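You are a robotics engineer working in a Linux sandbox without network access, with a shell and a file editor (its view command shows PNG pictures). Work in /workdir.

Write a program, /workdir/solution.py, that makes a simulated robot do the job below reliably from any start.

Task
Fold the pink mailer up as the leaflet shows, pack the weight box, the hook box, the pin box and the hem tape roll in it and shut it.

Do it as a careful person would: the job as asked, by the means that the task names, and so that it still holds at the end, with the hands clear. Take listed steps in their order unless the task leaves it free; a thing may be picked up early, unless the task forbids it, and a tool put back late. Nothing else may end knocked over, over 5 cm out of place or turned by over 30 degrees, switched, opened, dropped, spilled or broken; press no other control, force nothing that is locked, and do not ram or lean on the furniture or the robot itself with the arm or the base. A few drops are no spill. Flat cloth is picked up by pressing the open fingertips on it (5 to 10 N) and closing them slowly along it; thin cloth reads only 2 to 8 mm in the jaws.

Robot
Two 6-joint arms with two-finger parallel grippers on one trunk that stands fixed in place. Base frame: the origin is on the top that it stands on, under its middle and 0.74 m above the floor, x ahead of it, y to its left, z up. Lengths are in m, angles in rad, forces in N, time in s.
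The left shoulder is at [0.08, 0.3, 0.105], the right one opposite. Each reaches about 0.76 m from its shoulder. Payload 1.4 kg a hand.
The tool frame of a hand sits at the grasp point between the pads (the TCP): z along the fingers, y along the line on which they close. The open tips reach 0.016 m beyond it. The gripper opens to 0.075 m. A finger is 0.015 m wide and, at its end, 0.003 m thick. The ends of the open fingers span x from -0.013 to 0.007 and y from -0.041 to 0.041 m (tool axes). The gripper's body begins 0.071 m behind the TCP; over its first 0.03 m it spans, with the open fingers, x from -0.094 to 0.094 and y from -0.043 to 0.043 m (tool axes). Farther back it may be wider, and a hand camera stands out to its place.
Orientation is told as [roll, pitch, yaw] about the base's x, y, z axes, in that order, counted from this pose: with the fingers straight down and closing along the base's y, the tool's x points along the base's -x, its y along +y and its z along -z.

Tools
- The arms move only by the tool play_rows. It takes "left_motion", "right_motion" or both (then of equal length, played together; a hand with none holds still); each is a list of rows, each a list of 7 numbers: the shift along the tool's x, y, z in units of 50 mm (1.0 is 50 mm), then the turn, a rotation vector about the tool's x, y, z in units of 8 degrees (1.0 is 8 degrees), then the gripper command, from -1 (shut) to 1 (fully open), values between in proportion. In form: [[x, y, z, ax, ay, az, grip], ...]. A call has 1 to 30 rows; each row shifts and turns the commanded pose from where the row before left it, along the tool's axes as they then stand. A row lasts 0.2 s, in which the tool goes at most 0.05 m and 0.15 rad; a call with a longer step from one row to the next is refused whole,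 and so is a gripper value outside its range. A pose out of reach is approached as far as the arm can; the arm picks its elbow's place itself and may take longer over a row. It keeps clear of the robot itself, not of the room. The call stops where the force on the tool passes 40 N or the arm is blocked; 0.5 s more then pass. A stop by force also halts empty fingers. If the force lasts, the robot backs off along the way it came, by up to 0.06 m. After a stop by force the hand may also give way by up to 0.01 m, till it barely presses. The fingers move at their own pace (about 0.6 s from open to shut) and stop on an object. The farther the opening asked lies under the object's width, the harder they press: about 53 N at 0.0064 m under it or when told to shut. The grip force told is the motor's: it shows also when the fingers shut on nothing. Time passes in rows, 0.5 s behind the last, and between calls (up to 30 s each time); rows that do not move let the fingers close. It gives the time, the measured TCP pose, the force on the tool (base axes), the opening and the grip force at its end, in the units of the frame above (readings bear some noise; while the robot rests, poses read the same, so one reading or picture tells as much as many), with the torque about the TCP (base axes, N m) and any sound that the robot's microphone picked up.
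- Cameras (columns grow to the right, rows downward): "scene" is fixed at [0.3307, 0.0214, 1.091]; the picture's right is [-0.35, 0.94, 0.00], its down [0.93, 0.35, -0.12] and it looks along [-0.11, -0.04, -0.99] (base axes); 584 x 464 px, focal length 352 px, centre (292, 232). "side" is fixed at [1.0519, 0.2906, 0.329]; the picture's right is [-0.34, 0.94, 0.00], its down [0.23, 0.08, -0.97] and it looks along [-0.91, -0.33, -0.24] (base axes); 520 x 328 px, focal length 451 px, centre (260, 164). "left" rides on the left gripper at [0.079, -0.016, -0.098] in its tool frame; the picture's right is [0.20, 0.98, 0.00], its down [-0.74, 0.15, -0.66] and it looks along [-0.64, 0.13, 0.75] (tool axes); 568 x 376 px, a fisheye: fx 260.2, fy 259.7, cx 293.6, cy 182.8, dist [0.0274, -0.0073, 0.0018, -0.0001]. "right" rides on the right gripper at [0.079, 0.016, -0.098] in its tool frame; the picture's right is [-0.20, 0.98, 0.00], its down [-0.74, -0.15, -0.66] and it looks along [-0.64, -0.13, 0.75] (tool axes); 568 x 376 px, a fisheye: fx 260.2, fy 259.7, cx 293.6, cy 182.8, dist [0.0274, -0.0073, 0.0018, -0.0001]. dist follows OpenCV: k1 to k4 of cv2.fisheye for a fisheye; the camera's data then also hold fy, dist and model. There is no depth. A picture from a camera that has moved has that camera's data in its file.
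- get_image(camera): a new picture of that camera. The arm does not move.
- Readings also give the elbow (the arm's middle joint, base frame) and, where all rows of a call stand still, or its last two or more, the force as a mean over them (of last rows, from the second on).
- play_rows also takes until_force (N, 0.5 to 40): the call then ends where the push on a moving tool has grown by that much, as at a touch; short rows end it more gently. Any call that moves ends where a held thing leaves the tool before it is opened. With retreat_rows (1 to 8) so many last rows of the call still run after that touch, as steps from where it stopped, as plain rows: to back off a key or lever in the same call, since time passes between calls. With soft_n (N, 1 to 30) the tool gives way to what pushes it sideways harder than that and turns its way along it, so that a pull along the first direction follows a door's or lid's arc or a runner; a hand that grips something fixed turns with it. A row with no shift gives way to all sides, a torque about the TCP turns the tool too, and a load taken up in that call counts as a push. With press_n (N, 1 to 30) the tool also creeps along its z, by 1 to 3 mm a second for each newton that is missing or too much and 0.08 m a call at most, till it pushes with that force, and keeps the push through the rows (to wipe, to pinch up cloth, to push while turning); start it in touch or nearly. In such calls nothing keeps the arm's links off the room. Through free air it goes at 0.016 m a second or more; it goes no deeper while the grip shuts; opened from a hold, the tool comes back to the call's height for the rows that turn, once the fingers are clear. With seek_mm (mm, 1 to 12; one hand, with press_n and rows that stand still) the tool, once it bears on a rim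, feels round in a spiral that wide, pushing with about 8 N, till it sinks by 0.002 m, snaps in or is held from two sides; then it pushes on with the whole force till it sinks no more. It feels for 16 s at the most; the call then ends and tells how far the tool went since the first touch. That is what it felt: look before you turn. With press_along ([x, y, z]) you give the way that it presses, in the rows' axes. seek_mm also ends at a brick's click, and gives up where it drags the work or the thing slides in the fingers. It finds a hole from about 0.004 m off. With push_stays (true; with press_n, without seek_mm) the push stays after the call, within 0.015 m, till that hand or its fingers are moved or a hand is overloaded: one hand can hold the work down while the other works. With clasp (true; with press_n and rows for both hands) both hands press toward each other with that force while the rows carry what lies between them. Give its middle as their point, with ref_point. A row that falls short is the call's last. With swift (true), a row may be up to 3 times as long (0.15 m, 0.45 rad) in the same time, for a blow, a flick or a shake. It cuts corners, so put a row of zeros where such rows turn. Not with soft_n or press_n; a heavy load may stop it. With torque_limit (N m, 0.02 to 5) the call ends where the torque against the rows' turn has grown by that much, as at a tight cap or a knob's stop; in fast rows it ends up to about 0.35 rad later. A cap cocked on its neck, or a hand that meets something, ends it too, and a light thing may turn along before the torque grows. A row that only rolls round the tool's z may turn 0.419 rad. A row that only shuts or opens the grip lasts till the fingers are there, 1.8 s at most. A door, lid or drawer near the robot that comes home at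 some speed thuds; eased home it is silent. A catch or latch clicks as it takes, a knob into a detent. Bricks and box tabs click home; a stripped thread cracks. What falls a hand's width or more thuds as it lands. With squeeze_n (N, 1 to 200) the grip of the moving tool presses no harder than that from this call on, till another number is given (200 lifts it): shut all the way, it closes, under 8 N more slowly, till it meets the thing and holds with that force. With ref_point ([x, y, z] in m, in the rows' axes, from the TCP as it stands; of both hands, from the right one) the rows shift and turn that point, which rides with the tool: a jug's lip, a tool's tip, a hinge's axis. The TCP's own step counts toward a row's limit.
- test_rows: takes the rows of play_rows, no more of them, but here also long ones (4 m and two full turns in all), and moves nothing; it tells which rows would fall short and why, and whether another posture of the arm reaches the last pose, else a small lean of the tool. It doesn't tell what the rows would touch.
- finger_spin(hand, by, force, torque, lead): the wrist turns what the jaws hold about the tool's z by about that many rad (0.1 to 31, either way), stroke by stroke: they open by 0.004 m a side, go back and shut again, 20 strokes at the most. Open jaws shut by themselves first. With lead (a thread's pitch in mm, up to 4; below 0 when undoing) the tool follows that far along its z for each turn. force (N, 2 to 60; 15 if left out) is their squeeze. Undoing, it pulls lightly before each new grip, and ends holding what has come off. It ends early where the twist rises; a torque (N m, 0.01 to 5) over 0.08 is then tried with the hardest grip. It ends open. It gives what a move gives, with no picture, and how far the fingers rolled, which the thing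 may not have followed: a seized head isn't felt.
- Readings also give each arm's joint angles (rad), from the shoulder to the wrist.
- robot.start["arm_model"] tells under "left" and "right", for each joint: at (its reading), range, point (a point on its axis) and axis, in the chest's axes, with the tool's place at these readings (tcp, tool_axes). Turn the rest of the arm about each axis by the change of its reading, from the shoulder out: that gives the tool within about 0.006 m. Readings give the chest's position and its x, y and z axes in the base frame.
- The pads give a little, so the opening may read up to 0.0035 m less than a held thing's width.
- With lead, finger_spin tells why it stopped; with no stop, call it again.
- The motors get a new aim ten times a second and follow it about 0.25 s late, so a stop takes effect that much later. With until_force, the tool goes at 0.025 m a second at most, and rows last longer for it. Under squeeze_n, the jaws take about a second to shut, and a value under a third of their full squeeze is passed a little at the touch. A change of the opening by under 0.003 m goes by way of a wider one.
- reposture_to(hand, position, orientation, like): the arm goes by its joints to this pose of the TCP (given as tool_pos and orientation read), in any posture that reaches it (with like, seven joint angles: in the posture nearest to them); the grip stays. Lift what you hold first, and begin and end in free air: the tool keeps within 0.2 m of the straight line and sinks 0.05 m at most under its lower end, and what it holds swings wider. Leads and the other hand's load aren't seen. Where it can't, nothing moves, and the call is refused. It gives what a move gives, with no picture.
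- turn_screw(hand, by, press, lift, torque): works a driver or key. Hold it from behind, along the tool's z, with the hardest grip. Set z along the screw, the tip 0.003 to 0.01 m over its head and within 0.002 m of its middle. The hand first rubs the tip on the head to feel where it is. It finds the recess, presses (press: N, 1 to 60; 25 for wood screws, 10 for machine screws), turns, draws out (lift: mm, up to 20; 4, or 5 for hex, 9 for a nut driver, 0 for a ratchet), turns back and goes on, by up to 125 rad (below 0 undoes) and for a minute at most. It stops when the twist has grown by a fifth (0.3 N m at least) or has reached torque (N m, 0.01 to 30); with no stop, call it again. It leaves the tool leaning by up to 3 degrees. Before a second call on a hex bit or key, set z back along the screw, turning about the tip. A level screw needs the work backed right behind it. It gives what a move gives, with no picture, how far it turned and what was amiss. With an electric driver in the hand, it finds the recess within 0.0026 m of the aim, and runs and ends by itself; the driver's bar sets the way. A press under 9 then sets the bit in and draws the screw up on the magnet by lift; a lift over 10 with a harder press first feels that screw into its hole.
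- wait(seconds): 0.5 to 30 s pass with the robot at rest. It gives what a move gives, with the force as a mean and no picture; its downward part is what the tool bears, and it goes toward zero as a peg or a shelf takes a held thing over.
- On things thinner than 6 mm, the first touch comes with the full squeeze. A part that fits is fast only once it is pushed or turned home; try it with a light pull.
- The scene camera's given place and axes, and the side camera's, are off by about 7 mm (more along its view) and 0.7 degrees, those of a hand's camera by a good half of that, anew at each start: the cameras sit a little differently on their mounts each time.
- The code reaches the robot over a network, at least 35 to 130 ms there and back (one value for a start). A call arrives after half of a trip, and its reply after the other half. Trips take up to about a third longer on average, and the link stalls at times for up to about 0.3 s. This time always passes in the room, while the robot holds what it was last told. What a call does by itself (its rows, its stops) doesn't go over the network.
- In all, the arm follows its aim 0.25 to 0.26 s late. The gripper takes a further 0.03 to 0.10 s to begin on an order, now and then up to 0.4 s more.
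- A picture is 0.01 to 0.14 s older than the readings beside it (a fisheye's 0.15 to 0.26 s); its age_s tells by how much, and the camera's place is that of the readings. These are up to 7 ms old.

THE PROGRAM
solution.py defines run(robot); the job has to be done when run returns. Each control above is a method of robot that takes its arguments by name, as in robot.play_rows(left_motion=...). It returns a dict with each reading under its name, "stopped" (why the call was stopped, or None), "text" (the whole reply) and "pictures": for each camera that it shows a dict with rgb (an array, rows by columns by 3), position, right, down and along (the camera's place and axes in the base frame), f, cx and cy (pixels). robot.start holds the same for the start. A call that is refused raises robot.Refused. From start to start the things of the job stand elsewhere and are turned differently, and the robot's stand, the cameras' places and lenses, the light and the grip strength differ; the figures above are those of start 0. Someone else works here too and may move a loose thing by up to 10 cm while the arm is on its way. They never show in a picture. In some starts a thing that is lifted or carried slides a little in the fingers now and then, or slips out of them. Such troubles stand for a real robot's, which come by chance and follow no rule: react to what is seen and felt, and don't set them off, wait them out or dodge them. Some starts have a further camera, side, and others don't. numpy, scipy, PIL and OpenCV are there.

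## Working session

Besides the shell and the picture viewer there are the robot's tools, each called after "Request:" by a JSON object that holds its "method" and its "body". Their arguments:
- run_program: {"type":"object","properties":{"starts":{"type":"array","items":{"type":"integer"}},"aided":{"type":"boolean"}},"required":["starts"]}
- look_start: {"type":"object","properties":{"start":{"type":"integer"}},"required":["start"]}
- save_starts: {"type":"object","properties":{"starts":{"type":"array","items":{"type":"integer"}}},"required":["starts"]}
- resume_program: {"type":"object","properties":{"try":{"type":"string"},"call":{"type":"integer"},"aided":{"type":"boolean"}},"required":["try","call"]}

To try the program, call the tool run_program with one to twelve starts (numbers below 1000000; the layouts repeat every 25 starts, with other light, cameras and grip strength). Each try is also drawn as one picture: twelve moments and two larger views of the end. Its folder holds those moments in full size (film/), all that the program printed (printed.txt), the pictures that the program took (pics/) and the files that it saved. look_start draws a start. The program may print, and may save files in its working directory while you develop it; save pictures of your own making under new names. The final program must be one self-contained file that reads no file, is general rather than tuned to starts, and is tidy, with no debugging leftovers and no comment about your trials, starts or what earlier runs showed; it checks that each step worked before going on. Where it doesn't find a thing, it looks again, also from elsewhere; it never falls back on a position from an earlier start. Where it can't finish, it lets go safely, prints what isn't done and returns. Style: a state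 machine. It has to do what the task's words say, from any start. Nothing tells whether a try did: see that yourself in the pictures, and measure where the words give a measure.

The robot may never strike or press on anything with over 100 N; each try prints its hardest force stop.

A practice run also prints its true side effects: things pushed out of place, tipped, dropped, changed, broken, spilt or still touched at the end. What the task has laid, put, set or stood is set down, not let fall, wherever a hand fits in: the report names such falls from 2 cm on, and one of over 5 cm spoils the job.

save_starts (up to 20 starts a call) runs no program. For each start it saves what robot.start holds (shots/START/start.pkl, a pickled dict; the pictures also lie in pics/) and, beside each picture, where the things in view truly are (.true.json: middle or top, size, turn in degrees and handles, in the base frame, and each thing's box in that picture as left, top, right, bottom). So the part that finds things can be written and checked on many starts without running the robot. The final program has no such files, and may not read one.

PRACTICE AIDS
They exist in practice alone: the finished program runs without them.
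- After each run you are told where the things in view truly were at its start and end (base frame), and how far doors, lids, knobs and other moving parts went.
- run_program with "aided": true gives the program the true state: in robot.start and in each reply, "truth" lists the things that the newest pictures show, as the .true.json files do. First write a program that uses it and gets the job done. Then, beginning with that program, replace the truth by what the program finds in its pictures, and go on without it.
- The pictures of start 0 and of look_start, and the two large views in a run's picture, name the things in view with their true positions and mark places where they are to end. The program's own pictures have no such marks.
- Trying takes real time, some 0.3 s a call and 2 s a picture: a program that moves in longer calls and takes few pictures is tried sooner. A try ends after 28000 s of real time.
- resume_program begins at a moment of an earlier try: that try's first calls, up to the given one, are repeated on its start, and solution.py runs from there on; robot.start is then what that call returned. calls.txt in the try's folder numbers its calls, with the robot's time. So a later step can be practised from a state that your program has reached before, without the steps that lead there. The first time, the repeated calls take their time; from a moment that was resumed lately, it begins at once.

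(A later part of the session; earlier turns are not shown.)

```bash
cd /workdir/src; sed -n 1,400p g_job.py
```

```text
# ---------------------------------------------------------------- the job

WATCH_POSE = {side: Frame(lean(60 * m, 40, -100 * m), (340, -290 * m, 200)) for side, m in MIRROR.items()}
REGRIP = 60.0
DWELL = 8.0


class Job:
    def __init__(self, robot):
        self.rig = Rig(robot)
        self.eyes = Eyes(self.rig)
        self.mailer = self.edge = self.tray = self.hold = None
        self.outcomes, self.fixed = [], {}
        self.notions, self.packed, self.locked = {}, [], []
        self.last_held, self.stations = None, {}
        self.surveyed = self.swept = False

    @property
    def shape(self):
        return self.mailer.moved(Frame())

    @property
    def room(self):
        return [(self.edge, vec(-2000, 0, -100), vec(2000, 2000, 0)), self.tray] + FEET

    def angle(self, crease):
        return self.mailer.angles[crease]

    def go(self, side, pose, gap=0.0):
        self.eyes.inform_arm(side)
        self.rig.travel(side, pose, gap, self.room + self.mailer.blocks())

    def park(self, side):
        if np.linalg.norm(self.rig.told[side].pose.p - WATCH_POSE[side].p) > 5:
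            self.go(side, WATCH_POSE[side], self.rig.told[side].gap)

    def withdraw(self, side, distance=40.0):
        told = self.rig.told[side]
        self.rig.move(side, [Aim(told.pose, told.gap), Aim(backed(side, told.pose, distance), told.gap, 20)])

    def stroke(self, stages, alike=False):
        """The way through the stages from where the mailer lies, clear of the other arm as it stands."""
        stroke = Stroke(self.rig, stages, self.mailer.frame, self.room, self.rig.balls(OTHER[stages[0].side]), alike)
        print('   stroke', stroke.side, round(stroke.cost), stroke.note)
        return stroke

    def refer(self, side, aims, panel='floor'):
        """Look with a hand's camera, and return its aims carried along to where a panel is now seen."""
        before = self.mailer.panel_frames()[panel]
        self.look(side)
        change = self.mailer.panel_frames()[panel] @ before.inverse()
        if max(np.linalg.norm(change(aim.pose.p) - aim.pose.p) for aim in aims) > 30:
            raise Trouble('the mailer has moved')
        return [aim.moved(change) for aim in aims]

    def enter(self, side, aims, panel='floor'):
        """Bring a hand to the first aim of a stroke; returns the aims as the hand's camera corrects them from there."""
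        self.go(side, aims[0].pose, aims[0].gap)
        return self.refer(side, aims, panel)

    def press(self, side, aims):
        """Set the shut fingertips down at the first of some aims and bear on the card; returns the corrected aims."""
        _, *aims = self.enter(side, [Aim(Frame(p=EZ * 21) @ aims[0].pose, 0)] + aims)
        down = Frame(p=-EZ * 8) @ aims[0].pose
        self.rig.move(side, [Aim(down, 0, SLOW), Aim(down, 0, SLOW, aims[0].push[2] * EZ)])
        return aims

    # ---- looking

    def viewpoints(self, side, count=6):
        """Hand poses, as unlike each other as may be, from which the camera sees much of the blank."""
        random, rim = self.rig.random, card_rims(self.mailer)
        axes = ANY_AXES[random.integers(len(ANY_AXES), size=2500)]
        places = random.uniform((140, -200, 80), (400, 200, 180), (len(axes), 3))
        joints, room = solve_joints(side, axes, places)
        joints = joints[room > 0.25]
        things, robot = self.rig.clearance(side, joints, FULL_GAP, self.room, self.rig.balls(OTHER[side]))
        joints = joints[(things > 55) & (robot > 65)]
        showing = np.array([self.eyes.showing(side, tool_frame(side, q), rim) for q in joints])
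        joints = joints[showing > np.percentile(showing, 60)] * vec(2, 1, 1, 1, 1, 0.7)
        chosen = [self.rig.joints(side) * vec(2, 1, 1, 1, 1, 0.7)]
        for _ in range(count):
            chosen.append(joints[np.linalg.norm(joints[:, None] - chosen, axis=2).min(1).argmax()])
        return [tool_frame(side, q / vec(2, 1, 1, 1, 1, 0.7)) for q in sorted(chosen[1:], key=lambda q: q[5])]

    def survey(self):
        """Find the blank, learn from it how the cameras and joints err, and then find the table's edge and the tray."""
        scenes, views = [self.eyes.take('scene')], []
        found = self.eyes.search(scenes[0], Mailer(Frame()), range(0, 360, 8))
        self.mailer = self.eyes.fit(scenes, [found], np.r_[12, 12, 5, [0] * len(CREASES)])
        self.edge = find_edge(scenes, self.mailer.frame)
        self.tray = Frame(), vec(-800, -800, 0), vec(800, 800, 26)
        for side in SIDES:
            for number, pose in enumerate(self.viewpoints(side)):
                self.rig.travel(side, pose, FULL_GAP, self.room, 40)
                self.rig.rest()
                views.append(self.eyes.take(side))
                if side == 'left' and number % 2:
                    scenes.append(self.eyes.take('scene'))
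            self.rig.travel(side, WATCH_POSE[side], FULL_GAP, self.room, 40)
        scenes.append(self.eyes.take('scene'))
        if self.eyes.moved(scenes[0], scenes[-1], self.mailer):
            raise Trouble('the blank has moved')
        self.mailer = self.eyes.calibrate(scenes[:1] + views, self.mailer)
        for scene in scenes[1:]:
            scene.place = scenes[0].place
        self.edge = find_edge(scenes, self.mailer.frame)
        self.survey_tray(scenes)
        self.surveyed = True

    def survey_tray(self, scenes):
        self.tray = find_tray(scenes), -np.r_[TRAY_SIZE, 200] / 2, np.r_[TRAY_SIZE, 52] / 2
        for name in NOTIONS.keys() - self.packed:
            self.spot(name, scenes, self.tray[0].p, 150)

    def expect(self, angles):
        """Note a fold that is about to be made; it may come off wholly, in part or not at all."""
        self.outcomes = [{name: share * angle + (1 - share) * self.angle(name) for name, angle in angles.items()} for share in (1, 0.5, 0)]

    def look(self, *hands, shift=8.0, loose=()):
        """Bring what is known of the mailer up to date, with the scene camera and those of both hands or of one.

        `loose` creases may have sprung back.
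        """
        known, outcomes, self.outcomes = self.mailer.folded(self.fixed), self.outcomes or [{}], []
        guesses = [known.folded(angles) for angles in outcomes]
        doubts = [20 if name in outcomes[0] or name in loose else 1.2 if name in self.fixed else 5 if abs(known.angles[name]) > 10 else 3
                  for name in CREASES]
        pictures = [self.eyes.take(camera) for camera in ('scene',) + (hands or SIDES)]
        self.mailer = self.eyes.track(pictures, guesses, np.r_[shift, shift, shift / 2.5, doubts])
        for picture in pictures[1:]:
            self.eyes.inform_arm(picture.camera, self.eyes.stray(picture))

    def inside(self, point):
        """Whether a point lies over the box's floor."""
        return (np.abs(self.mailer.frame.local(point)[:2]) < (HALF_LENGTH, HALF_WIDTH)).all()

    def standing(self, point):
        """The point dropped onto what is under it."""
        on_tray = (np.abs(self.tray[0].local(point)[:2]) < self.tray[2][:2]).all()
        return np.r_[point[:2], TRAY_FLOOR if on_tray else CARD if self.inside(point) else 0]

    def spot(self, name, pictures, near, reach):
        """Note where a thing stands, if the pictures show it within reach of a point."""
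        frame = NOTIONS[name].find(pictures, self.standing(near), reach)
        if frame is not None and self.standing(frame.p)[2] != frame.p[2]:
            frame = NOTIONS[name].find(pictures, self.standing(frame.p), 20)
        if frame is not None:
            self.notions[name] = frame
        return frame is not None

    def hunt(self, name, side):
        """Look for a thing with a hand's camera and with the scene's, from one place after another."""
        tray, box = self.tray[0].p, self.mailer.frame.p
        for place in [self.last_held] * (self.last_held is not None) + [tray, (tray + box) / 2, box]:
            away = place - BASE[side]
            heading, reach = np.degrees(np.arctan2(away[1], away[0])), np.clip(np.linalg.norm(away) - 110, 220, 370)
            self.go(side, Frame(lean(heading, 12, heading + 180), BASE[side] + unit(away) * reach + EZ * 175), FULL_GAP)
            if self.spot(name, [self.eyes.take(side)], place, 170) or self.spot(name, [self.eyes.take('scene')], place, 330):
                return
        raise Trouble(f'the {name} is not to be seen')

    # ---- where to work

    def crowding(self, centres, yaw, packing=False):
        """How badly the mailer would fit at each centre: clear of the tray and the robot, and safe on the table.

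        For `packing`, a hand needs room over the tray, and a lane between the lid and its arm's foot.
        """
        turned, shape = Frame.flat(0, 0, yaw), self.shape
        points = turned(shape.rim_points()) + centres[:, None]
        raised = points[:, points[0, :, 2] > 6]
        robot = np.minimum(np.linalg.norm(raised[..., :2], axis=-1).min(1) - POST_RADIUS, block_gaps(raised, 0, FEET))
        tray = block_gaps(points * [1, 1, not packing], 35 * packing, [self.tray])
        inside = np.min([self.edge.local(centres + turned(point))[:, 1] - least
                         for point, least in ((vec(0, -20, 0), 36), (shape.balance(), 32), (vec(0, HALF_WIDTH, 0), 4))], 0)
        lane = np.linalg.norm((centres + turned(vec(-137, 110, 0)) - BASE['left']), axis=1) if packing else np.inf
        handle = np.linalg.norm(centres + turned(vec(0, -HALF_WIDTH, 0)), axis=1)
        return (shortfall(robot, 28, 3) + shortfall(tray, 14, 2.5 + 2 * packing) + shortfall(inside, 0, 2) + shortfall(lane, 410, 14)
                + shortfall(handle, 145, 5))

    def station(self, usual, tasks, packing=False):
        """The place, near the usual one, where the hands have most room; and the strokes of the first task there.

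        A task is the worker's stages, whether it takes the same choice in each, and the holder's stages.
        """
        here = self.mailer.frame
        grid = np.mgrid[-100:101:20, -160:161:20, 0:1].reshape(3, -1).T + vec(*usual[:2], 0)
        yaws = usual[2] + np.arange(-60, 61, 15)
        places = np.vstack([[*here.p[:2], usual[2] + wrap(here.yaw - usual[2])]] + [grid + EZ * yaw for yaw in yaws])
        priors = np.hstack([self.crowding(here.p[None], here.yaw, packing) / 2] + [self.crowding(grid, yaw, packing) for yaw in yaws])
        priors[1:] += 8 + (((places[1:] - usual) / vec(35, 45, 15)) ** 2).sum(1)
        hopes, best = priors.copy(), (np.inf,)
        for tried in range(120):
            k = hopes.argmin()
            if best[0] < hopes[k] + 15 * len(tasks) + 8 * max(0, tried - 40):
                break
            frame, strokes = Frame.flat(*places[k]) if k else here, []
            try:
                for stages, alike, holding in tasks:
                    strokes.append(Stroke(self.rig, stages, frame, self.room, None, alike))
                    if holding and priors[k] + strokes[-1].cost < best[0]:
                        strokes.append(Stroke(self.rig, holding, frame, self.room, strokes[-1].balls(), True))
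                cost = sum(stroke.cost for stroke in strokes)
            except Trouble:
                cost = np.inf
            best = min(best, (priors[k] + cost, frame, strokes), key=lambda choice: choice[0])
            near = np.maximum(0, 1 - np.linalg.norm((places - places[k]) / vec(70, 70, 35), axis=1))
            hopes = np.maximum(hopes, priors + min(cost, 150) * near)
            hopes[k] = np.inf
        if best[0] > 500:
            raise Trouble('there is no room for the hands')
        print('   station', tried, round(best[0]), best[1].p[:2], round(best[1].yaw % 360), [round(s.cost) for s in best[2]])
        return best[1], *best[2][:2]

    def way_to(self, goal):
        """Places through which the mailer can slide and turn to a goal."""
        start = self.mailer.frame
        if goal is start:
            return [start]
        sweep = (goal.yaw - start.yaw + 120) % 360 - 120
        count = int(max(abs(sweep) / 15, np.linalg.norm(goal.p - start.p) / 40)) + 2
        yaws = start.yaw + np.linspace(0, sweep, count)[1:-1]
        grid = np.mgrid[-140:141:10, -140:141:10, 0:1].reshape(3, -1).T + goal.p
        grid = grid[self.edge.local(grid)[:, 1] > 34]
        costs = [self.crowding(grid, yaw) + ((grid - goal.p) ** 2).sum(1) / 120 ** 2 for yaw in yaws]
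        chain, cost = cheapest_chain([start.p[None]] + [grid] * len(yaws) + [goal.p[None]], [np.zeros(1)] + costs + [np.zeros(1)], 1 / 25)
        print('   way', round(cost))
        return [start] + [Frame.flat(*grid[k, :2], yaw) for k, yaw in zip(chain[1:], yaws)] + [goal]

    # ---- holding and carrying

    def take_hold(self, side, grip):
        """Pinch a panel and bring it to the grip's slope."""
        pose = grip.found(self.mailer)
        _, aim = self.enter(side, [Aim(backed(side, pose, 48), grip.wide), Aim(pose, grip.wide, 12)], grip.panel)
        pose = at_tip(pose.R, aim.pose(TIP))
        self.rig.move(side, [Aim(pose, grip.wide, 12)] + [Aim(pose, gap) for gap in (grip.wide - 15, 20, 10, 0, 0)], loose=True)
        self.hold = (side, grip)
        if 'ear' not in grip.panel:
            self.rig.move(side, [Aim(self.mailer.frame @ grip.pose, 0, 6)], loose=True)
        if self.rig.gap(side) < 1:
            raise Trouble(f'the fingers missed the {grip.panel}')
        if 'ear' not in grip.panel:
            self.mailer = self.mailer.folded(grip.angles)
        self.look(shift=12)

    def carry(self, frames):
        side = self.hold[0]
        held = self.mailer.frame.inverse() @ self.rig.told[side].pose
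        raised = [Aim(Frame(p=EZ * 2) @ frame @ held, 0, 18) for frame in frames]
        self.rig.move(side, raised + [Aim(frames[-1] @ held, 0)])
        self.mailer = self.mailer.moved(frames[-1])

    def let_go(self):
        if self.hold:
            (side, grip), self.hold = self.hold, None
            pose = self.rig.told[side].pose
            self.rig.move(side, [Aim(pose, 0)] + [Aim(pose, 40)] * 3 + [Aim(backed(side, pose, 50), 40, 20)])
            self.look(loose=[grip.panel, 'lid'] if 'tuck' in grip.panel else [grip.panel] * (grip.panel not in self.fixed))

    def legs(self, grips, frames, last_side, others):
        """Holds and the stretches of the way that they carry, with few changes of grip.

        The last hold may be asked to be a given hand's, and to keep clear of the other arm's postures.
        """
        holds = [(side, grip) for side in SIDES for grip in grips]
        stages = [gripping(side, grips, self.shape) for side in SIDES]
        costs = [np.hstack([stage.rate(self.rig, frame, self.room)[1] for stage in stages]) for frame in frames]
        ahead = np.hstack([stage.rate(self.rig, frames[-1], self.room, others)[1] + (0 if last_side in (stage.side, None) else np.inf)
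                           for stage in stages])
        choices = []
        for cost in costs[::-1]:
            best = (ahead + cost).argmin()
            changed = REGRIP + ahead[best] + cost[best]
            choices.insert(0, (best, changed < ahead))
            ahead = cost + np.minimum(changed, ahead)
        now, legs = holds.index(self.hold) if self.hold in holds else None, []
        for frame, (best, change) in zip(frames, choices):
            if legs:
                legs[-1][1].append(frame)
            if now is None or change[now]:
                now = best
            if not legs or legs[-1][0] != holds[now]:
                legs.append((holds[now], [frame]))
        print('   legs', np.round(ahead.min()), [(s, describe(g.pose.R), g.pose(TIP).round().tolist(), len(f)) for (s, g), f in legs])
        return legs

    def bring(self, grips, goal, last_side=None, others=None):
        """Slide and turn the mailer to a goal, and keep hold of it."""
        for hold, stretch in self.legs(grips, self.way_to(goal), last_side, others):
            if hold != self.hold:
                self.let_go()
                self.park(OTHER[hold[0]])
                self.take_hold(*hold)
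            if len(stretch) > 1:
                self.park(OTHER[hold[0]])
                self.carry(stretch)
                self.look(shift=15)

    # ---- the folds

    def drag_to_edge(self):
        """Slide the blank till the front wall juts out over the table's edge."""
        here, base = self.edge.local(self.mailer.frame.p), self.edge.local(BASE['right'])
        goal = self.edge(vec(max(here[0], base[0] + 207), HALF_WIDTH + 8, 0))
        for attempt in range(4):
            frame = self.mailer.frame
            shift = frame.local(goal)
            if np.linalg.norm(shift) < 9:
                return
            points = BALANCE + unit(shift) * 60 + EZ * CARD + np.outer((0, 1), shift)
            push = unit(shift) * 10 * FRICTION - EZ * 7
            first, last = self.press('left', self.stroke([pressing('left', point, self.shape.blocks(), push) for point in points]).aims)
            way, gone = frame.R @ unit(shift), 0.0
            while (goal - self.mailer.frame.p) @ way > 4 and self.mailer.frame.local(first.pose(TIP) + way * gone)[1] > -58:
                stride = min(40, 1.3 * (goal - self.mailer.frame.p) @ way + 3)
                gone += stride
                R = between(first.pose, last.pose, min(1, gone / np.linalg.norm(shift))).R
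                self.rig.move('left', [Aim(self.rig.told['left'].pose, 0, push=first.push),
                                       Aim(at_tip(R, first.pose(TIP) + way * gone - EZ * 8), 0, 6, first.push)])
                self.mailer = self.mailer.moved(Frame(p=way * 0.75 * stride) @ self.mailer.frame)
                self.look('right', shift=12)
            self.rig.move('left', [Aim(self.rig.told['left'].pose, 0, push=-EZ * 3)])
            self.withdraw('left', 30)
            self.look()
        raise Trouble('the blank does not slide to the edge')

    def fold_wall(self, wall):
        """The left hand pins the floor while the right hand pushes the wall over, then presses it down to set it."""
        stages, holding = wall_stages(self.shape, wall)
        self.park('right')
        work = Stroke(self.rig, stages, self.mailer.frame, self.room)
        hold = Stroke(self.rig, [holding], self.mailer.frame, self.room, work.balls(slice(4, -3)))
        print('   press', round(hold.cost), hold.note)
        self.press('left', hold.aims)
        aims = self.enter('right', self.stroke(stages).aims)
        self.expect({wall: 70, 'lid': -28} if wall == 'back wall' else {wall: 90, 'left front ear': -35, 'right front ear': -35})
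        self.run('right', aims[1:-3])
        self.rig.rest(DWELL)
        self.run('right', aims[-3:])
        self.withdraw('left', 70)
        self.look()

    def raise_front_wall(self):
        self.drag_to_edge()
        self.fold_wall('front wall')

    def raise_back_wall(self):
        stages, holding = wall_stages(self.shape, 'back wall')
        goal, *_ = self.station(vec(215, -75, 230), [(stages, False, [holding])])
        self.bring(FRONT_GRIPS + STEEP_GRIPS, goal)
        self.let_go()
        self.fold_wall('back wall')

    def fold_ear(self, ear, usual):
        side = ear.split()[0]
        goal, work, _ = self.station(usual, [(ear_stages(self.shape, ear), False, [gripping(OTHER[side], FRONT_GRIPS, self.shape)])])
        self.bring(FRONT_GRIPS, goal, OTHER[side], work.balls())
        aims = self.enter(side, self.stroke(ear_stages(self.shape, ear)).aims, PANELS[ear].parent)
        self.expect({ear: 88})
        self.run(side, aims[1:-2])
        self.rig.rest(2.5)
        self.run(side, aims[-2:])
        self.look(loose=[PANELS[ear].parent])

    def hold_for_flap(self, side, usual):
        """Hold the box by its far end where a side flap can be rolled in.

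        Returns what gives the holder's aim as it rolls the box, and as it lets the back wall yield to the flap's top.
        """
        holder = OTHER[side]
        first = holder not in self.locked
        grips = EAR_GRIPS[holder] if first else END_GRIPS[holder]
        straight = self.shape.folded({'back wall': 91})
        holds = [finding(holder, grips, state, -EZ * PIN) for state in (straight, straight.moved(rolled(side, 10)))]
        goal, work, hold = self.station(usual, [(flap_stages(straight, side, flap_stops(straight, side)), False, holds)])
        if first and goal is not self.mailer.frame:
            self.bring(FRONT_GRIPS, goal)
            goal = self.mailer.frame
        self.bring([grips[hold.chain[0]]] if first else grips, goal, holder, work.balls())
        mailer, panel = self.mailer, self.hold[1].panel
        held = mailer.panel_frames()[panel].inverse() @ self.rig.told[holder].pose

        def holding(roll=0, yielding=False):
            state = mailer.folded({'back wall': 89 if yielding else 91}).moved(mailer.frame @ rolled(side, roll))
            return Aim(state.panel_frames()[panel] @ held, 0, STEADY, -EZ * (3 if yielding else PIN))

        return holding

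    def fold_flap(self, side, usual):
        """Roll a side flap in, going on from as far as it has come."""
        holder, holding, parts = OTHER[side], self.hold_for_flap(side, usual), flap_parts(side)
        self.rig.move(holder, [holding()])
        self.mailer = self.mailer.folded({'back wall': 88.5})
        stops = flap_stops(self.shape, side)
        aims = self.enter(side, self.stroke(flap_stages(self.shape, side, stops)).aims)
        for stop in stops:
```

```bash
cd /workdir/src; sed -n 400,749p g_job.py; cat dev_job.py x4.py
```

```text
        for stop in stops:
            self.outcomes = [dict(zip(parts, angles)) for angles in FLAP_MISHAPS]
            self.together({side: aims.pop(0), holder: holding(stop[0], stop[2] > 80)})
            if stop == RAISING[-1]:
                self.outcomes = [dict(zip(parts, stop[1:4])), dict(zip(parts, (8, 90, 8)))]
                self.mailer = self.mailer.folded({ear: max(88, self.angle(ear)) for ear in end_parts(side)[3:]})
                aims = self.refer(side, aims)
        self.seat_tabs(side)
        if self.rig.clicks:
            self.locked.append(side)
            self.fixed.update({**dict.fromkeys(end_parts(side), 89.6), 'front wall': 86.5, 'back wall': 88.5})
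            self.outcomes, self.rig.clicks = [], 0
        self.look(shift=12)

    def seat_tabs(self, side):
        """With the fingers astride a rolled wall, squeeze it upright, then draw its tabs into their slots.

        The grip for that must be light enough to slide down the outer wall.
        """
        told = self.rig.told[side]
        self.rig.move(side, [Aim(told.pose, gap, SLOW, -EZ) for gap in (*np.arange(told.gap - 8, 8, -5), 6, 6, 6)], loose=True)
        if self.rig.gap(side) > 12.5:
            raise Trouble('the wall does not close up between the fingers')
        high = Frame(p=EZ * (28 - self.rig.pose(side)(TIP)[2])) @ self.rig.pose(side)
        for squeeze in (10, 7, 11, 5):
            if not self.rig.clicks:
                self.rig.move(side, [Aim(self.rig.pose(side), 16)] * 3 + [Aim(high, 16, 6)], loose=True)
                self.rig.move(side, [Aim(high, 0)] * 6, loose=True, squeeze_n=squeeze)
            if not self.rig.clicks:
                low = Frame(p=-EZ * 8) @ self.rig.pose(side)
                self.rig.move(side, [Aim(low, 0, SLOW, -EZ * force) for force in (6, 12, 16, 16)], loose=True)
        self.rig.move(side, [Aim(self.rig.pose(side), gap) for gap in (0, 22, 22, 22)], loose=True, squeeze_n=200)
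        self.withdraw(side, 85)

    def together(self, aims):
        self.rig.play(self.rig.paired_rows(aims), True)

    def run(self, side, aims):
        self.rig.move(side, aims)

    # ---- packing

    def obstacles(self, name):
        """The card and the loose things other than one."""
        return self.mailer.blocks() + [NOTIONS[other].block(place) for other, place in self.notions.items() if other != name]

    def choose_grip(self, name, side, place):
        """How cramped it is at best to pick a thing up and set it at a place; and the turn of its frame and the grip for that."""
        notion, others, blocks = NOTIONS[name], self.rig.balls(OTHER[side]), self.obstacles(name)
        grips, bare = notion.grips(), [block for block in self.room if block is not self.tray]
        placing = sum(stage.rate(self.rig, Frame(), self.room, others)[1] for stage in placing_stages(side, notion, place, blocks))
        turns = [Frame.flat(0, 0, yaw) for yaw in range(0, 360, 20 if notion.round else 180)]
        picking = [hand_stage(side, [self.notions[name] @ turned @ grip for grip in grips], blocks, notion.wide)
                   .rate(self.rig, Frame(), bare, others)[1] for turned in turns]
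        costs = np.array(picking) + placing + [(grip.R[2, 0] * 4) ** 2 for grip in grips]
        turned, grip = np.unravel_index(costs.argmin(), costs.shape)
        print('   grip', name, costs.min().round(), describe(self.notions[name].R @ turns[turned].R @ grips[grip].R))
        return costs.min(), turns[turned], grips[grip]

    def halfway(self, name, side):
        """A free place on the table, in easy reach, at which a thing can be gripped anew."""
        here, base = self.notions[name], BASE[side]
        swings = [about(EZ, degrees) for degrees in range(-40, 41, 10)]
        places = [Frame(R @ here.R, base + R @ unit((here.p - base) * [1, 1, 0]) * reach) for R in swings for reach in range(240, 400, 25)]
        centres = np.array([place.p for place in places])
        gaps = np.minimum(block_gaps(centres[:, None] * [1, 1, 0] + np.outer((15, 60, 120), EZ), 0, self.obstacles(name) + self.room[1:]),
                          self.edge.local(centres)[:, 1])
        return places[(np.minimum(gaps, 90) - np.linalg.norm(centres - here.p, axis=1) / 20).argmax()]

    def approach(self, name, side, place):
        """Bring the open hand over a thing, going after it if it has moved; returns the grip and the pose for it."""
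        for _ in range(3):
            cost, turned, grip = self.choose_grip(name, side, place)
            if cost > 400:
                raise Trouble(f'the {name} is out of reach')
            expected = self.notions.pop(name) @ turned
            self.go(side, backed(side, expected @ grip, 60), NOTIONS[name].wide)
            if not self.spot(name, [self.eyes.take(side)], expected.p, 120):
                raise Trouble(f'the {name} is no longer where it was')
            off = expected.inverse() @ self.notions[name]
            swing = 0 if NOTIONS[name].round else wrap(2 * off.yaw) / 2
            print('   seen', off.p, round(swing), round(NOTIONS[name].score, 2))
            if np.linalg.norm(off.p) < 15 and abs(swing) < 15:
                return grip, expected @ Frame(about(EZ, swing), off.p) @ grip
        raise Trouble(f'the hand does not get over the {name}')

    def pick_up(self, name, side, pose):
        notion = NOTIONS[name]
        self.rig.move(side, [Aim(backed(side, pose, 30), notion.wide), Aim(pose, notion.wide, 8)] + [Aim(pose, notion.shut)] * 4)
        self.last_held = self.notions.pop(name).p
        if abs(self.rig.gap(side) - notion.width) > 5:
            raise Trouble(f'the fingers missed the {name}')

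    def bring_over(self, name, side, pose, grip, place):
        """Carry what the hand holds, low and slowly, to above a place; if the way is barred, set it down again."""
        notion, lifted = NOTIONS[name], reachable(side, pose.R, pose(TIP) + EZ * 36)
        blocks = self.obstacles(name) + self.mailer.halo(WINGS + ('lid', 'tuck flap'), 14)
        try:
            stages = carrying_stages(side, lifted, OVER @ place @ grip, grip.local(notion.outline()), notion.width, blocks)
            way = Stroke(self.rig, stages, Frame(), self.room, self.rig.balls(OTHER[side]), steadiness=3)
            print('   carry', round(way.cost), [round(aim.pose(TIP)[2]) for aim in way.aims])
            self.rig.move(side, [Aim(aim.pose, notion.shut, 15) for aim in way.aims])
        except Slipped:
            self.last_held = self.rig.pose(side)(TIP) * [1, 1, 0]
            raise
        except Trouble:
            self.go(side, lifted, notion.shut)
            self.run(side, [Aim(pose, notion.shut, SLOW)])
            raise

    def transfer(self, name, side, place):
        """Pick a thing up and set it down at a place that is given in the mailer's frame."""
        notion = NOTIONS[name]
        grip, pose = self.approach(name, side, self.mailer.frame @ place)
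        self.pick_up(name, side, pose)
        self.bring_over(name, side, pose, grip, self.mailer.frame @ place)
        self.last_held = self.mailer.frame(place.p)
        self.look(side)
        down = self.mailer.frame @ place @ grip
        if np.linalg.norm((OVER @ down).p - self.rig.told[side].pose.p) > 25:
            self.go(side, OVER @ down, notion.shut)
        self.run(side, [Aim(OVER @ down, notion.shut), Aim(Frame(p=EZ * 10) @ down, notion.shut, 12), Aim(down, notion.shut, SLOW)])
        if abs(self.rig.gap(side) - notion.width) > 5:
            raise Slipped(f'the {name} has left the fingers')
        self.rig.move(side, [Aim(down, notion.width + 6)] * 3 + [Aim(OVER @ down, notion.width + 6, 14)])
        self.notions[name], self.last_held = self.mailer.frame @ place, None

    def pack(self, name, side='left'):
        self.let_go()
        self.park(OTHER[side])
        if name not in self.notions:
            self.hunt(name, side)
        if not self.inside(self.notions[name].p):
            if self.choose_grip(name, side, self.mailer.frame @ NOTIONS[name].place)[0] > 150:
                self.transfer(name, side, self.mailer.frame.inverse() @ self.halfway(name, side))
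            self.transfer(name, side, NOTIONS[name].place)
            self.spot(name, [self.eyes.take(side)], self.notions[name].p, 130)
        if not self.inside(self.notions[name].p):
            raise Trouble(f'the {name} has not stayed in the box')
        del self.notions[name]
        self.packed.append(name)

    def make_room(self, side='left'):
        self.run(side, self.enter(side, self.stroke(sweep_stages(side, self.shape), True).aims))
        self.swept = True
        self.look()

    # ---- shutting

    def move_box(self, purpose, usual, tasks):
        """Slide the folded box to where the tasks can be done, unless they can where it stands."""
        goal, *_ = self.station(usual, tasks, purpose == 'packing')
        if goal is not self.mailer.frame:
            side = self.hold[0] if self.hold else 'left'
            self.bring(END_GRIPS[side], goal)
        self.let_go()
        self.stations[purpose] = goal

    def stands_for(self, purpose):
        """Whether the box is still about where it was to be set for a purpose."""
        if purpose not in self.stations:
            return False
        off = self.stations[purpose].inverse() @ self.mailer.frame
        return np.linalg.norm(off.p) < 55 and abs(off.yaw) < 22

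    def move_to_pack(self):
        with suppress(Trouble):
            self.survey_tray([self.eyes.take('scene')])
        tasks = [(placing_stages('left', notion, notion.place, self.shape.blocks()), True, None) for notion in NOTIONS.values()]
        self.move_box('packing', vec(255, -20, 240), tasks + [(sweep_stages('left', self.shape), True, None)])

    def move_to_finish(self):
        winged = self.shape.folded(dict.fromkeys(WINGS, 88))
        tasks = [(tuck_stages(winged, 'right'), True, None), (shut_stages(winged.folded(CREASED), 'right'), True, None)]
        tasks += [(self.tuck_holding(side), True, None) for side in SIDES]
        self.move_box('shutting', vec(270, 0, 270), tasks)

    def tuck_holding(self, side):
        return [finding(side, TUCK_GRIPS[side], self.shape), gripping(side, TUCK_GRIPS[side], self.shape)]

    def fold_wing(self, side):
        holder = OTHER[side]
        self.let_go()
        self.park(side)
        shape = self.shape.folded(TUCK_GRIPS[holder][0].angles)
        work = Stroke(self.rig, wing_stages(shape, side), self.mailer.frame, self.room)
        hold = Stroke(self.rig, self.tuck_holding(holder), self.mailer.frame, self.room, work.balls(), True)
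        print('   hold', round(hold.cost), hold.note)
        self.take_hold(holder, TUCK_GRIPS[holder][hold.chain[0]])
        self.rig.move(holder, [Aim(self.rig.told[holder].pose, 0, push=-EZ * 7)])
        self.look()
        held, push = self.rig.pose(holder), self.rig.push_for(holder, self.rig.lag(holder)) - EZ * 7
        wing = f'{side} lid wing'
        angles = wing_angles(self.angle(wing))
        _, *aims = self.enter(side, self.stroke(wing_stages(self.shape, side)).aims, 'lid')
        for number, angle in enumerate(angles):
            aim = aims.pop(0)
            self.expect({wing: angle})
            self.rig.follow([{side: aim, holder: Aim(held, 0, push=push - aim.push / 2)}], holder, 4)
            if number % 2 and number < len(angles) - 1:
                aims = self.refer(side, aims, 'lid')
        self.rig.rest(4)
        for aim in aims:
            self.together({side: aim, holder: Aim(held, 0, push=push)})
        self.outcomes = [{wing: angle} for angle in (88, 44, 0)]
        self.look()

    def crease_tuck(self, side):
        self.let_go()
        self.park(OTHER[side])
        aims = self.stroke(tuck_stages(self.shape, side), True).aims
        first = self.shape.folded(dict(zip(('lid', 'tuck flap'), TUCK_STOPS[0]))).moved(self.mailer.frame)
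        shift = (self.mailer.panel_frames()['tuck flap'] @ first.panel_frames()['tuck flap'].inverse())(aims[0].pose(TIP))
        pose = at_tip(aims[0].pose.R, shift)
        before = self.mailer.frame
        _, pinch = self.enter(side, [Aim(backed(side, pose, 48), 40), Aim(pose, 40, 12)], 'tuck flap')
        pose, aims = at_tip(pose.R, pinch.pose(TIP)), [aim.moved(self.mailer.frame @ before.inverse()) for aim in aims]
        self.rig.move(side, [Aim(pose, 40, 12)] + [Aim(pose, gap) for gap in (20, 10, 0, 0)])
        if self.rig.gap(side) < 1:
            raise Trouble('the fingers missed the tuck flap')
        self.expect(CREASED)
        self.run(side, [Aim(aim.pose, 0, 8, aim.push) for aim in aims[:-1]])
        last = aims[-2].pose
        self.rig.move(side, [Aim(last, 0)] + [Aim(last, 36)] * 3 + aims[-1:])
        self.look(shift=12)

    def shut(self, side):
        """One hand leads the tuck flap in and presses the lid home; the other keeps the box from sliding away."""
        holder, count = OTHER[side], len(TUCKING) + len(HOMING)
        work = self.stroke(shut_stages(self.shape, side), True)
        before = self.mailer.frame
        aims = self.enter(side, work.aims)
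        self.run(side, aims[1:-count])
        self.mailer = self.mailer.folded(dict(zip(('lid', 'tuck flap'), LOWERING[-1])))
        self.look(loose=('lid', 'tuck flap'))
        aims = [aim.moved(self.mailer.frame @ before.inverse()) for aim in work.aims]
        hold = Stroke(self.rig, backstop_stages(self.shape, holder), self.mailer.frame, self.room, work.balls(slice(-count - 1, None)))
        print('   backstop', round(hold.cost), hold.note)
        near, behind = self.enter(holder, hold.aims)
        self.run(holder, [Aim(behind.pose, 0, 6)])
        self.expect({'lid': 91, 'tuck flap': 88})
        stages = [{side: Aim(aim.pose, aim.gap, 5, aim.push), holder: Aim(behind.pose, 0, 5, -aim.push * [0.7, 0.7, 0])}
                  for aim in aims[-count:]]
        self.rig.follow(stages[:-2])
        for stage in stages[-2:]:
            self.together(stage)
        self.rig.rest(DWELL)
        self.together({side: Aim(Frame(p=EZ * 30) @ aims[-1].pose, aims[-1].gap), holder: near})
        self.look()

    def clear_hands(self):
        """Let go of whatever is held, draw both hands back and bring them to where they watch."""
        self.hold = None
        for side in SIDES:
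            told = self.rig.told[side]
            if np.linalg.norm(told.pose.p - WATCH_POSE[side].p) > 40:
                self.rig.move(side, [Aim(told.pose, told.gap)] + [Aim(told.pose, min(FULL_GAP, self.rig.gap(side) + 24))] * 3,
                              loose=True, squeeze_n=200)
                self.withdraw(side, 50)
        self.look(shift=20, loose=('front wall', 'back wall', 'lid'))
        for side in SIDES:
            self.park(side)
        self.look()

    def recover(self):
        """Clear the hands, trying anew if an arm is held up on its way."""
        for _ in range(3 * (self.tray is not None)):
            with suppress(Trouble):
                return self.clear_hands()


# ---------------------------------------------------------------- the state machine

class State:
    """A step of the job: how to do it, how to tell that it is done, and the earlier steps that must still hold."""

    def __init__(self, name, act, done, needs=()):
        self.name, self.act, self.done, self.needs = name, act, done, needs
        self.tries = 0


def states_of(job):
    def folded(crease, least):
        return lambda: job.angle(crease) >= least

    def ear(side, wall, usual):
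        name = f'{side} {wall} ear'
        return State(f'fold in the {name}', lambda: job.fold_ear(name, usual), lambda: side in job.locked or job.angle(name) >= 62)

    def flap(side, usual):
        return State(f'roll in the {side} wall', lambda: job.fold_flap(side, usual), lambda: side in job.locked,
                     [f'fold in the {end} {wall} ear' for end in SIDES for wall in ('front', 'back')])

    def packing(name):
        return State(f'pack the {name}', lambda: job.pack(name), lambda: name in job.packed, ['set the box near the tray'])

    def wing(side):
        name = f'{side} lid wing'
        return State(f'fold the {name}', lambda: job.fold_wing(side),
                     lambda: job.angle(name) >= (70 if job.angle('tuck flap') < 35 else 50), ['set the box between the arms'])

    return [
        State('survey the table', job.survey, lambda: job.surveyed),
        State('fold up the front wall', job.raise_front_wall, folded('front wall', 72)),
        State('fold up the back wall', job.raise_back_wall, folded('back wall', 52)),
        ear('right', 'front', vec(240, -55, 275)), ear('right', 'back', vec(230, -55, 270)),
        ear('left', 'front', vec(250, -75, 270)), ear('left', 'back', vec(250, -75, 270)),
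        flap('left', vec(250, -85, 270)), flap('right', vec(230, 10, 285)),
        State('set the box near the tray', job.move_to_pack, lambda: job.stands_for('packing')),
        packing('weight box'), packing('hook box'),
        State('push the first two boxes back', job.make_room, lambda: job.swept),
        packing('pin box'), packing('hem tape roll'),
        State('set the box between the arms', job.move_to_finish, lambda: job.stands_for('shutting')),
        wing('right'), wing('left'),
        State('fold the tuck flap', lambda: job.crease_tuck('right'), folded('tuck flap', 35)),
        State('shut the lid', lambda: job.shut('right'), lambda: job.angle('lid') >= 84 and job.angle('tuck flap') >= 78,
              ['fold the right lid wing', 'fold the left lid wing', 'fold the tuck flap']),
    ]


def work_through(job, states, most_tries=4):
    """Go from state to state; returns those that are not done."""
    numbers, number = {state.name: number for number, state in enumerate(states)}, 0
    while number < len(states):
        state = states[number]
        lapsed = [numbers[name] for name in state.needs if not states[numbers[name]].done()]
        if state.done():
            number += 1
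        elif lapsed:
            number = min(lapsed)
        elif state.tries == most_tries:
            break
        else:
            state.tries += 1
            print(state.name)
            try:
                state.act()
            except Trouble as trouble:
                print(f'  {trouble}')
                job.recover()
    return states[number:]


def run(robot):
    job = Job(robot)
    try:
        undone = work_through(job, states_of(job))
    finally:
        job.recover()
    print('Not done: ' + '; '.join(state.name for state in undone) if undone else 'The mailer is packed and shut.')
def dev_job(spy,truthful=True,slow=False):
    job=spy.job=Job(spy); rig,eyes=job.rig,job.eyes; fake=isinstance(spy.robot,globals().get('Fake',int))
    if STATE:
        for o,k in ((job,'job'),(rig,'rig'),(eyes,'eyes')): o.__dict__.update(unplain(STATE[k]))
        if job.tray[1][2]==0: job.tray[1][2]=-100
        if 'folding' in STATE['job']: rig.clicks=0
    shown=dict(spy.angles); real_track=getattr(eyes,'track',None); real_calibrate=eyes.calibrate; real_spot=job.spot
    true=lambda n:spy.G@Frame(about(EZ,spy.things[n]['yaw']),vec(*spy.things[n]['centre'][:2],spy.things[n].get('foot_top_z',[0])[0])*1e3)
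    def track(pictures,expected,doubt,*a,**k):
        if fake: return expected[0]
        if 'pink mailer' not in spy.things: return real_track(pictures,expected,doubt,*a,**k)
        truth=spy.mailer(); got=real_track(pictures,expected,doubt,*a,**k)
        LOOKS.append(plain(dict(n=spy.n,cameras=[p.camera for p in pictures],expected=expected,doubt=doubt,truth=truth,fresh=sorted(spy.fresh),got=got,number=spy.number,a=a,k=k)))
        changed=[n for n in spy.fresh if abs(spy.angles[n]-shown[n])>4]; shown.update({n:spy.angles[n] for n in changed})
        if truthful:
            if changed or slow: spy.tell('',None if slow else changed)
            return Mailer(truth.frame,{**expected[0].angles,**{n:truth.angles[n] for n in spy.fresh}})
        d=truth.frame.inverse()@got.frame; bad={SHORT[n]:round(got.angles[n]-truth.angles[n]) for n in spy.fresh if abs(got.angles[n]-truth.angles[n])>8}
        off=np.linalg.norm(d.p)>4.5 or abs(d.yaw)>2
        if changed or bad or off or slow: spy.tell((f'OFF {d.p[:2]} {d.yaw:.1f} ' if off else '')+(str(bad) if bad else ''),None if slow else changed)
        return got
    eyes.track=track
    if fake: eyes.stray=lambda p:np.zeros(3); eyes.moved=lambda *a:False
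    def calibrate(pictures,blank):
        if not fake: blank=real_calibrate(pictures,blank)
        if 'pink mailer' in spy.things:
            if fake: return spy.mailer()
            d=spy.mailer().frame; spy.G=blank.frame@d.inverse(); print('   gauge',blank.frame.p[:2]-d.p[:2],round(spy.G.yaw,1),'edges',min(n for n,_ in eyes.note[:-2]),max(e or 9 for _,e in eyes.note[:-2]),*[np.degrees(rig.bias[c]).round().astype(int).tolist() for c in SIDES])
        return blank
    eyes.calibrate=calibrate
    def spot(name,pictures,near,reach):
        if fake: job.notions[name]=moved.get(name) or true(name); NOTIONS[name].score=1; return True
        found=real_spot(name,pictures,near,reach)
        if name in spy.things:
            d=true(name).inverse()@job.notions[name] if found else None
            if not found or np.linalg.norm(d.p[:2])>4 or spy.things[name]['tilt']>3: print('    spot',spy.n,name,pictures[0].camera,found and d.p[:2],round(NOTIONS[name].score,2),'tilt',spy.things[name]['tilt'],job.mailer.frame.local(true(name).p).round())
        return found
    job.spot=spot; moved={}; real_transfer=job.transfer
    def transfer(name,*a): real_transfer(name,*a); moved[name]=job.notions[name]
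    job.transfer=transfer
    if fake:
        globals()['find_tray']=lambda pictures:Frame.flat(*true('notions order tray').p[:2],spy.things['notions order tray']['yaw'])
        spy.robot.job=job
        def follow(stages,*a,**k):
            for aims in stages: rig.play(rig.paired_rows(aims))
        rig.follow=follow
    R=lambda:job.mailer.frame.R.T
    def run(side,aims):
        for k,a in enumerate(aims):
            rig.move(side,[a]); spy.tell(f'{k} err {R()@(rig.pose(side)(TIP)-a.pose(TIP))} load {R()@rig.load(side)} |{np.linalg.norm(a.push):.1f}|')
    def together(aims):
        rig.play(rig.paired_rows(aims),True); side=next(iter(aims)); a=aims[side]
        spy.tell(f'err {R()@(rig.pose(side)(TIP)-a.pose(TIP))} load {R()@rig.load(side)} ff {R()@a.push} gap {a.gap:.0f}/{rig.gap(side):.1f}')
    rig.watch=lambda lags,extra: slow and spy.tell(' '.join(f'{s[0]} lag {R()@l} x {R()@extra[s]} ff {R()@(rig.told[s].push-extra[s])}' for s,l in lags.items()))
    if slow and not fake: job.together=together; job.run=run
    return job
def dev_states(spy,job,until=None,tries=3):
    states=states_of(job)
    for k,s in enumerate(states):
        def act(k=k,a=s.act,s=s):
            spy.number=k; print('   @',k,spy.n,round(spy.last['t']))
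            if type(spy.robot).__name__=='Fake' and s.tries==1: spy.robot.keep(spy)
            try: a()
            except Trouble as e: print('   in',[x.name for x in traceback.extract_tb(e.__traceback__)][2:]); raise
        s.act=act
        if k<spy.number and not any(s.name in t.needs for t in states[spy.number:]): s.done=lambda:True
    left=work_through(job,states[:until],tries); print('LEFT',[s.name for s in left][:1])
    if 'pink mailer' in spy.things and not type(spy.robot).__name__=='Fake':
        F=spy.mailer().frame; spy.fresh=set(CREASES); spy.tell('END'); print('    ',[(n[:4],F.local(spy.G(np.array(t['centre'])*1e3)).round().astype(int).tolist(),t['tilt']) for n,t in spy.things.items() if n in NOTIONS])
def main(spy):
    job=dev_job(spy,False); dev_states(spy,job,tries=3); job.recover()
```

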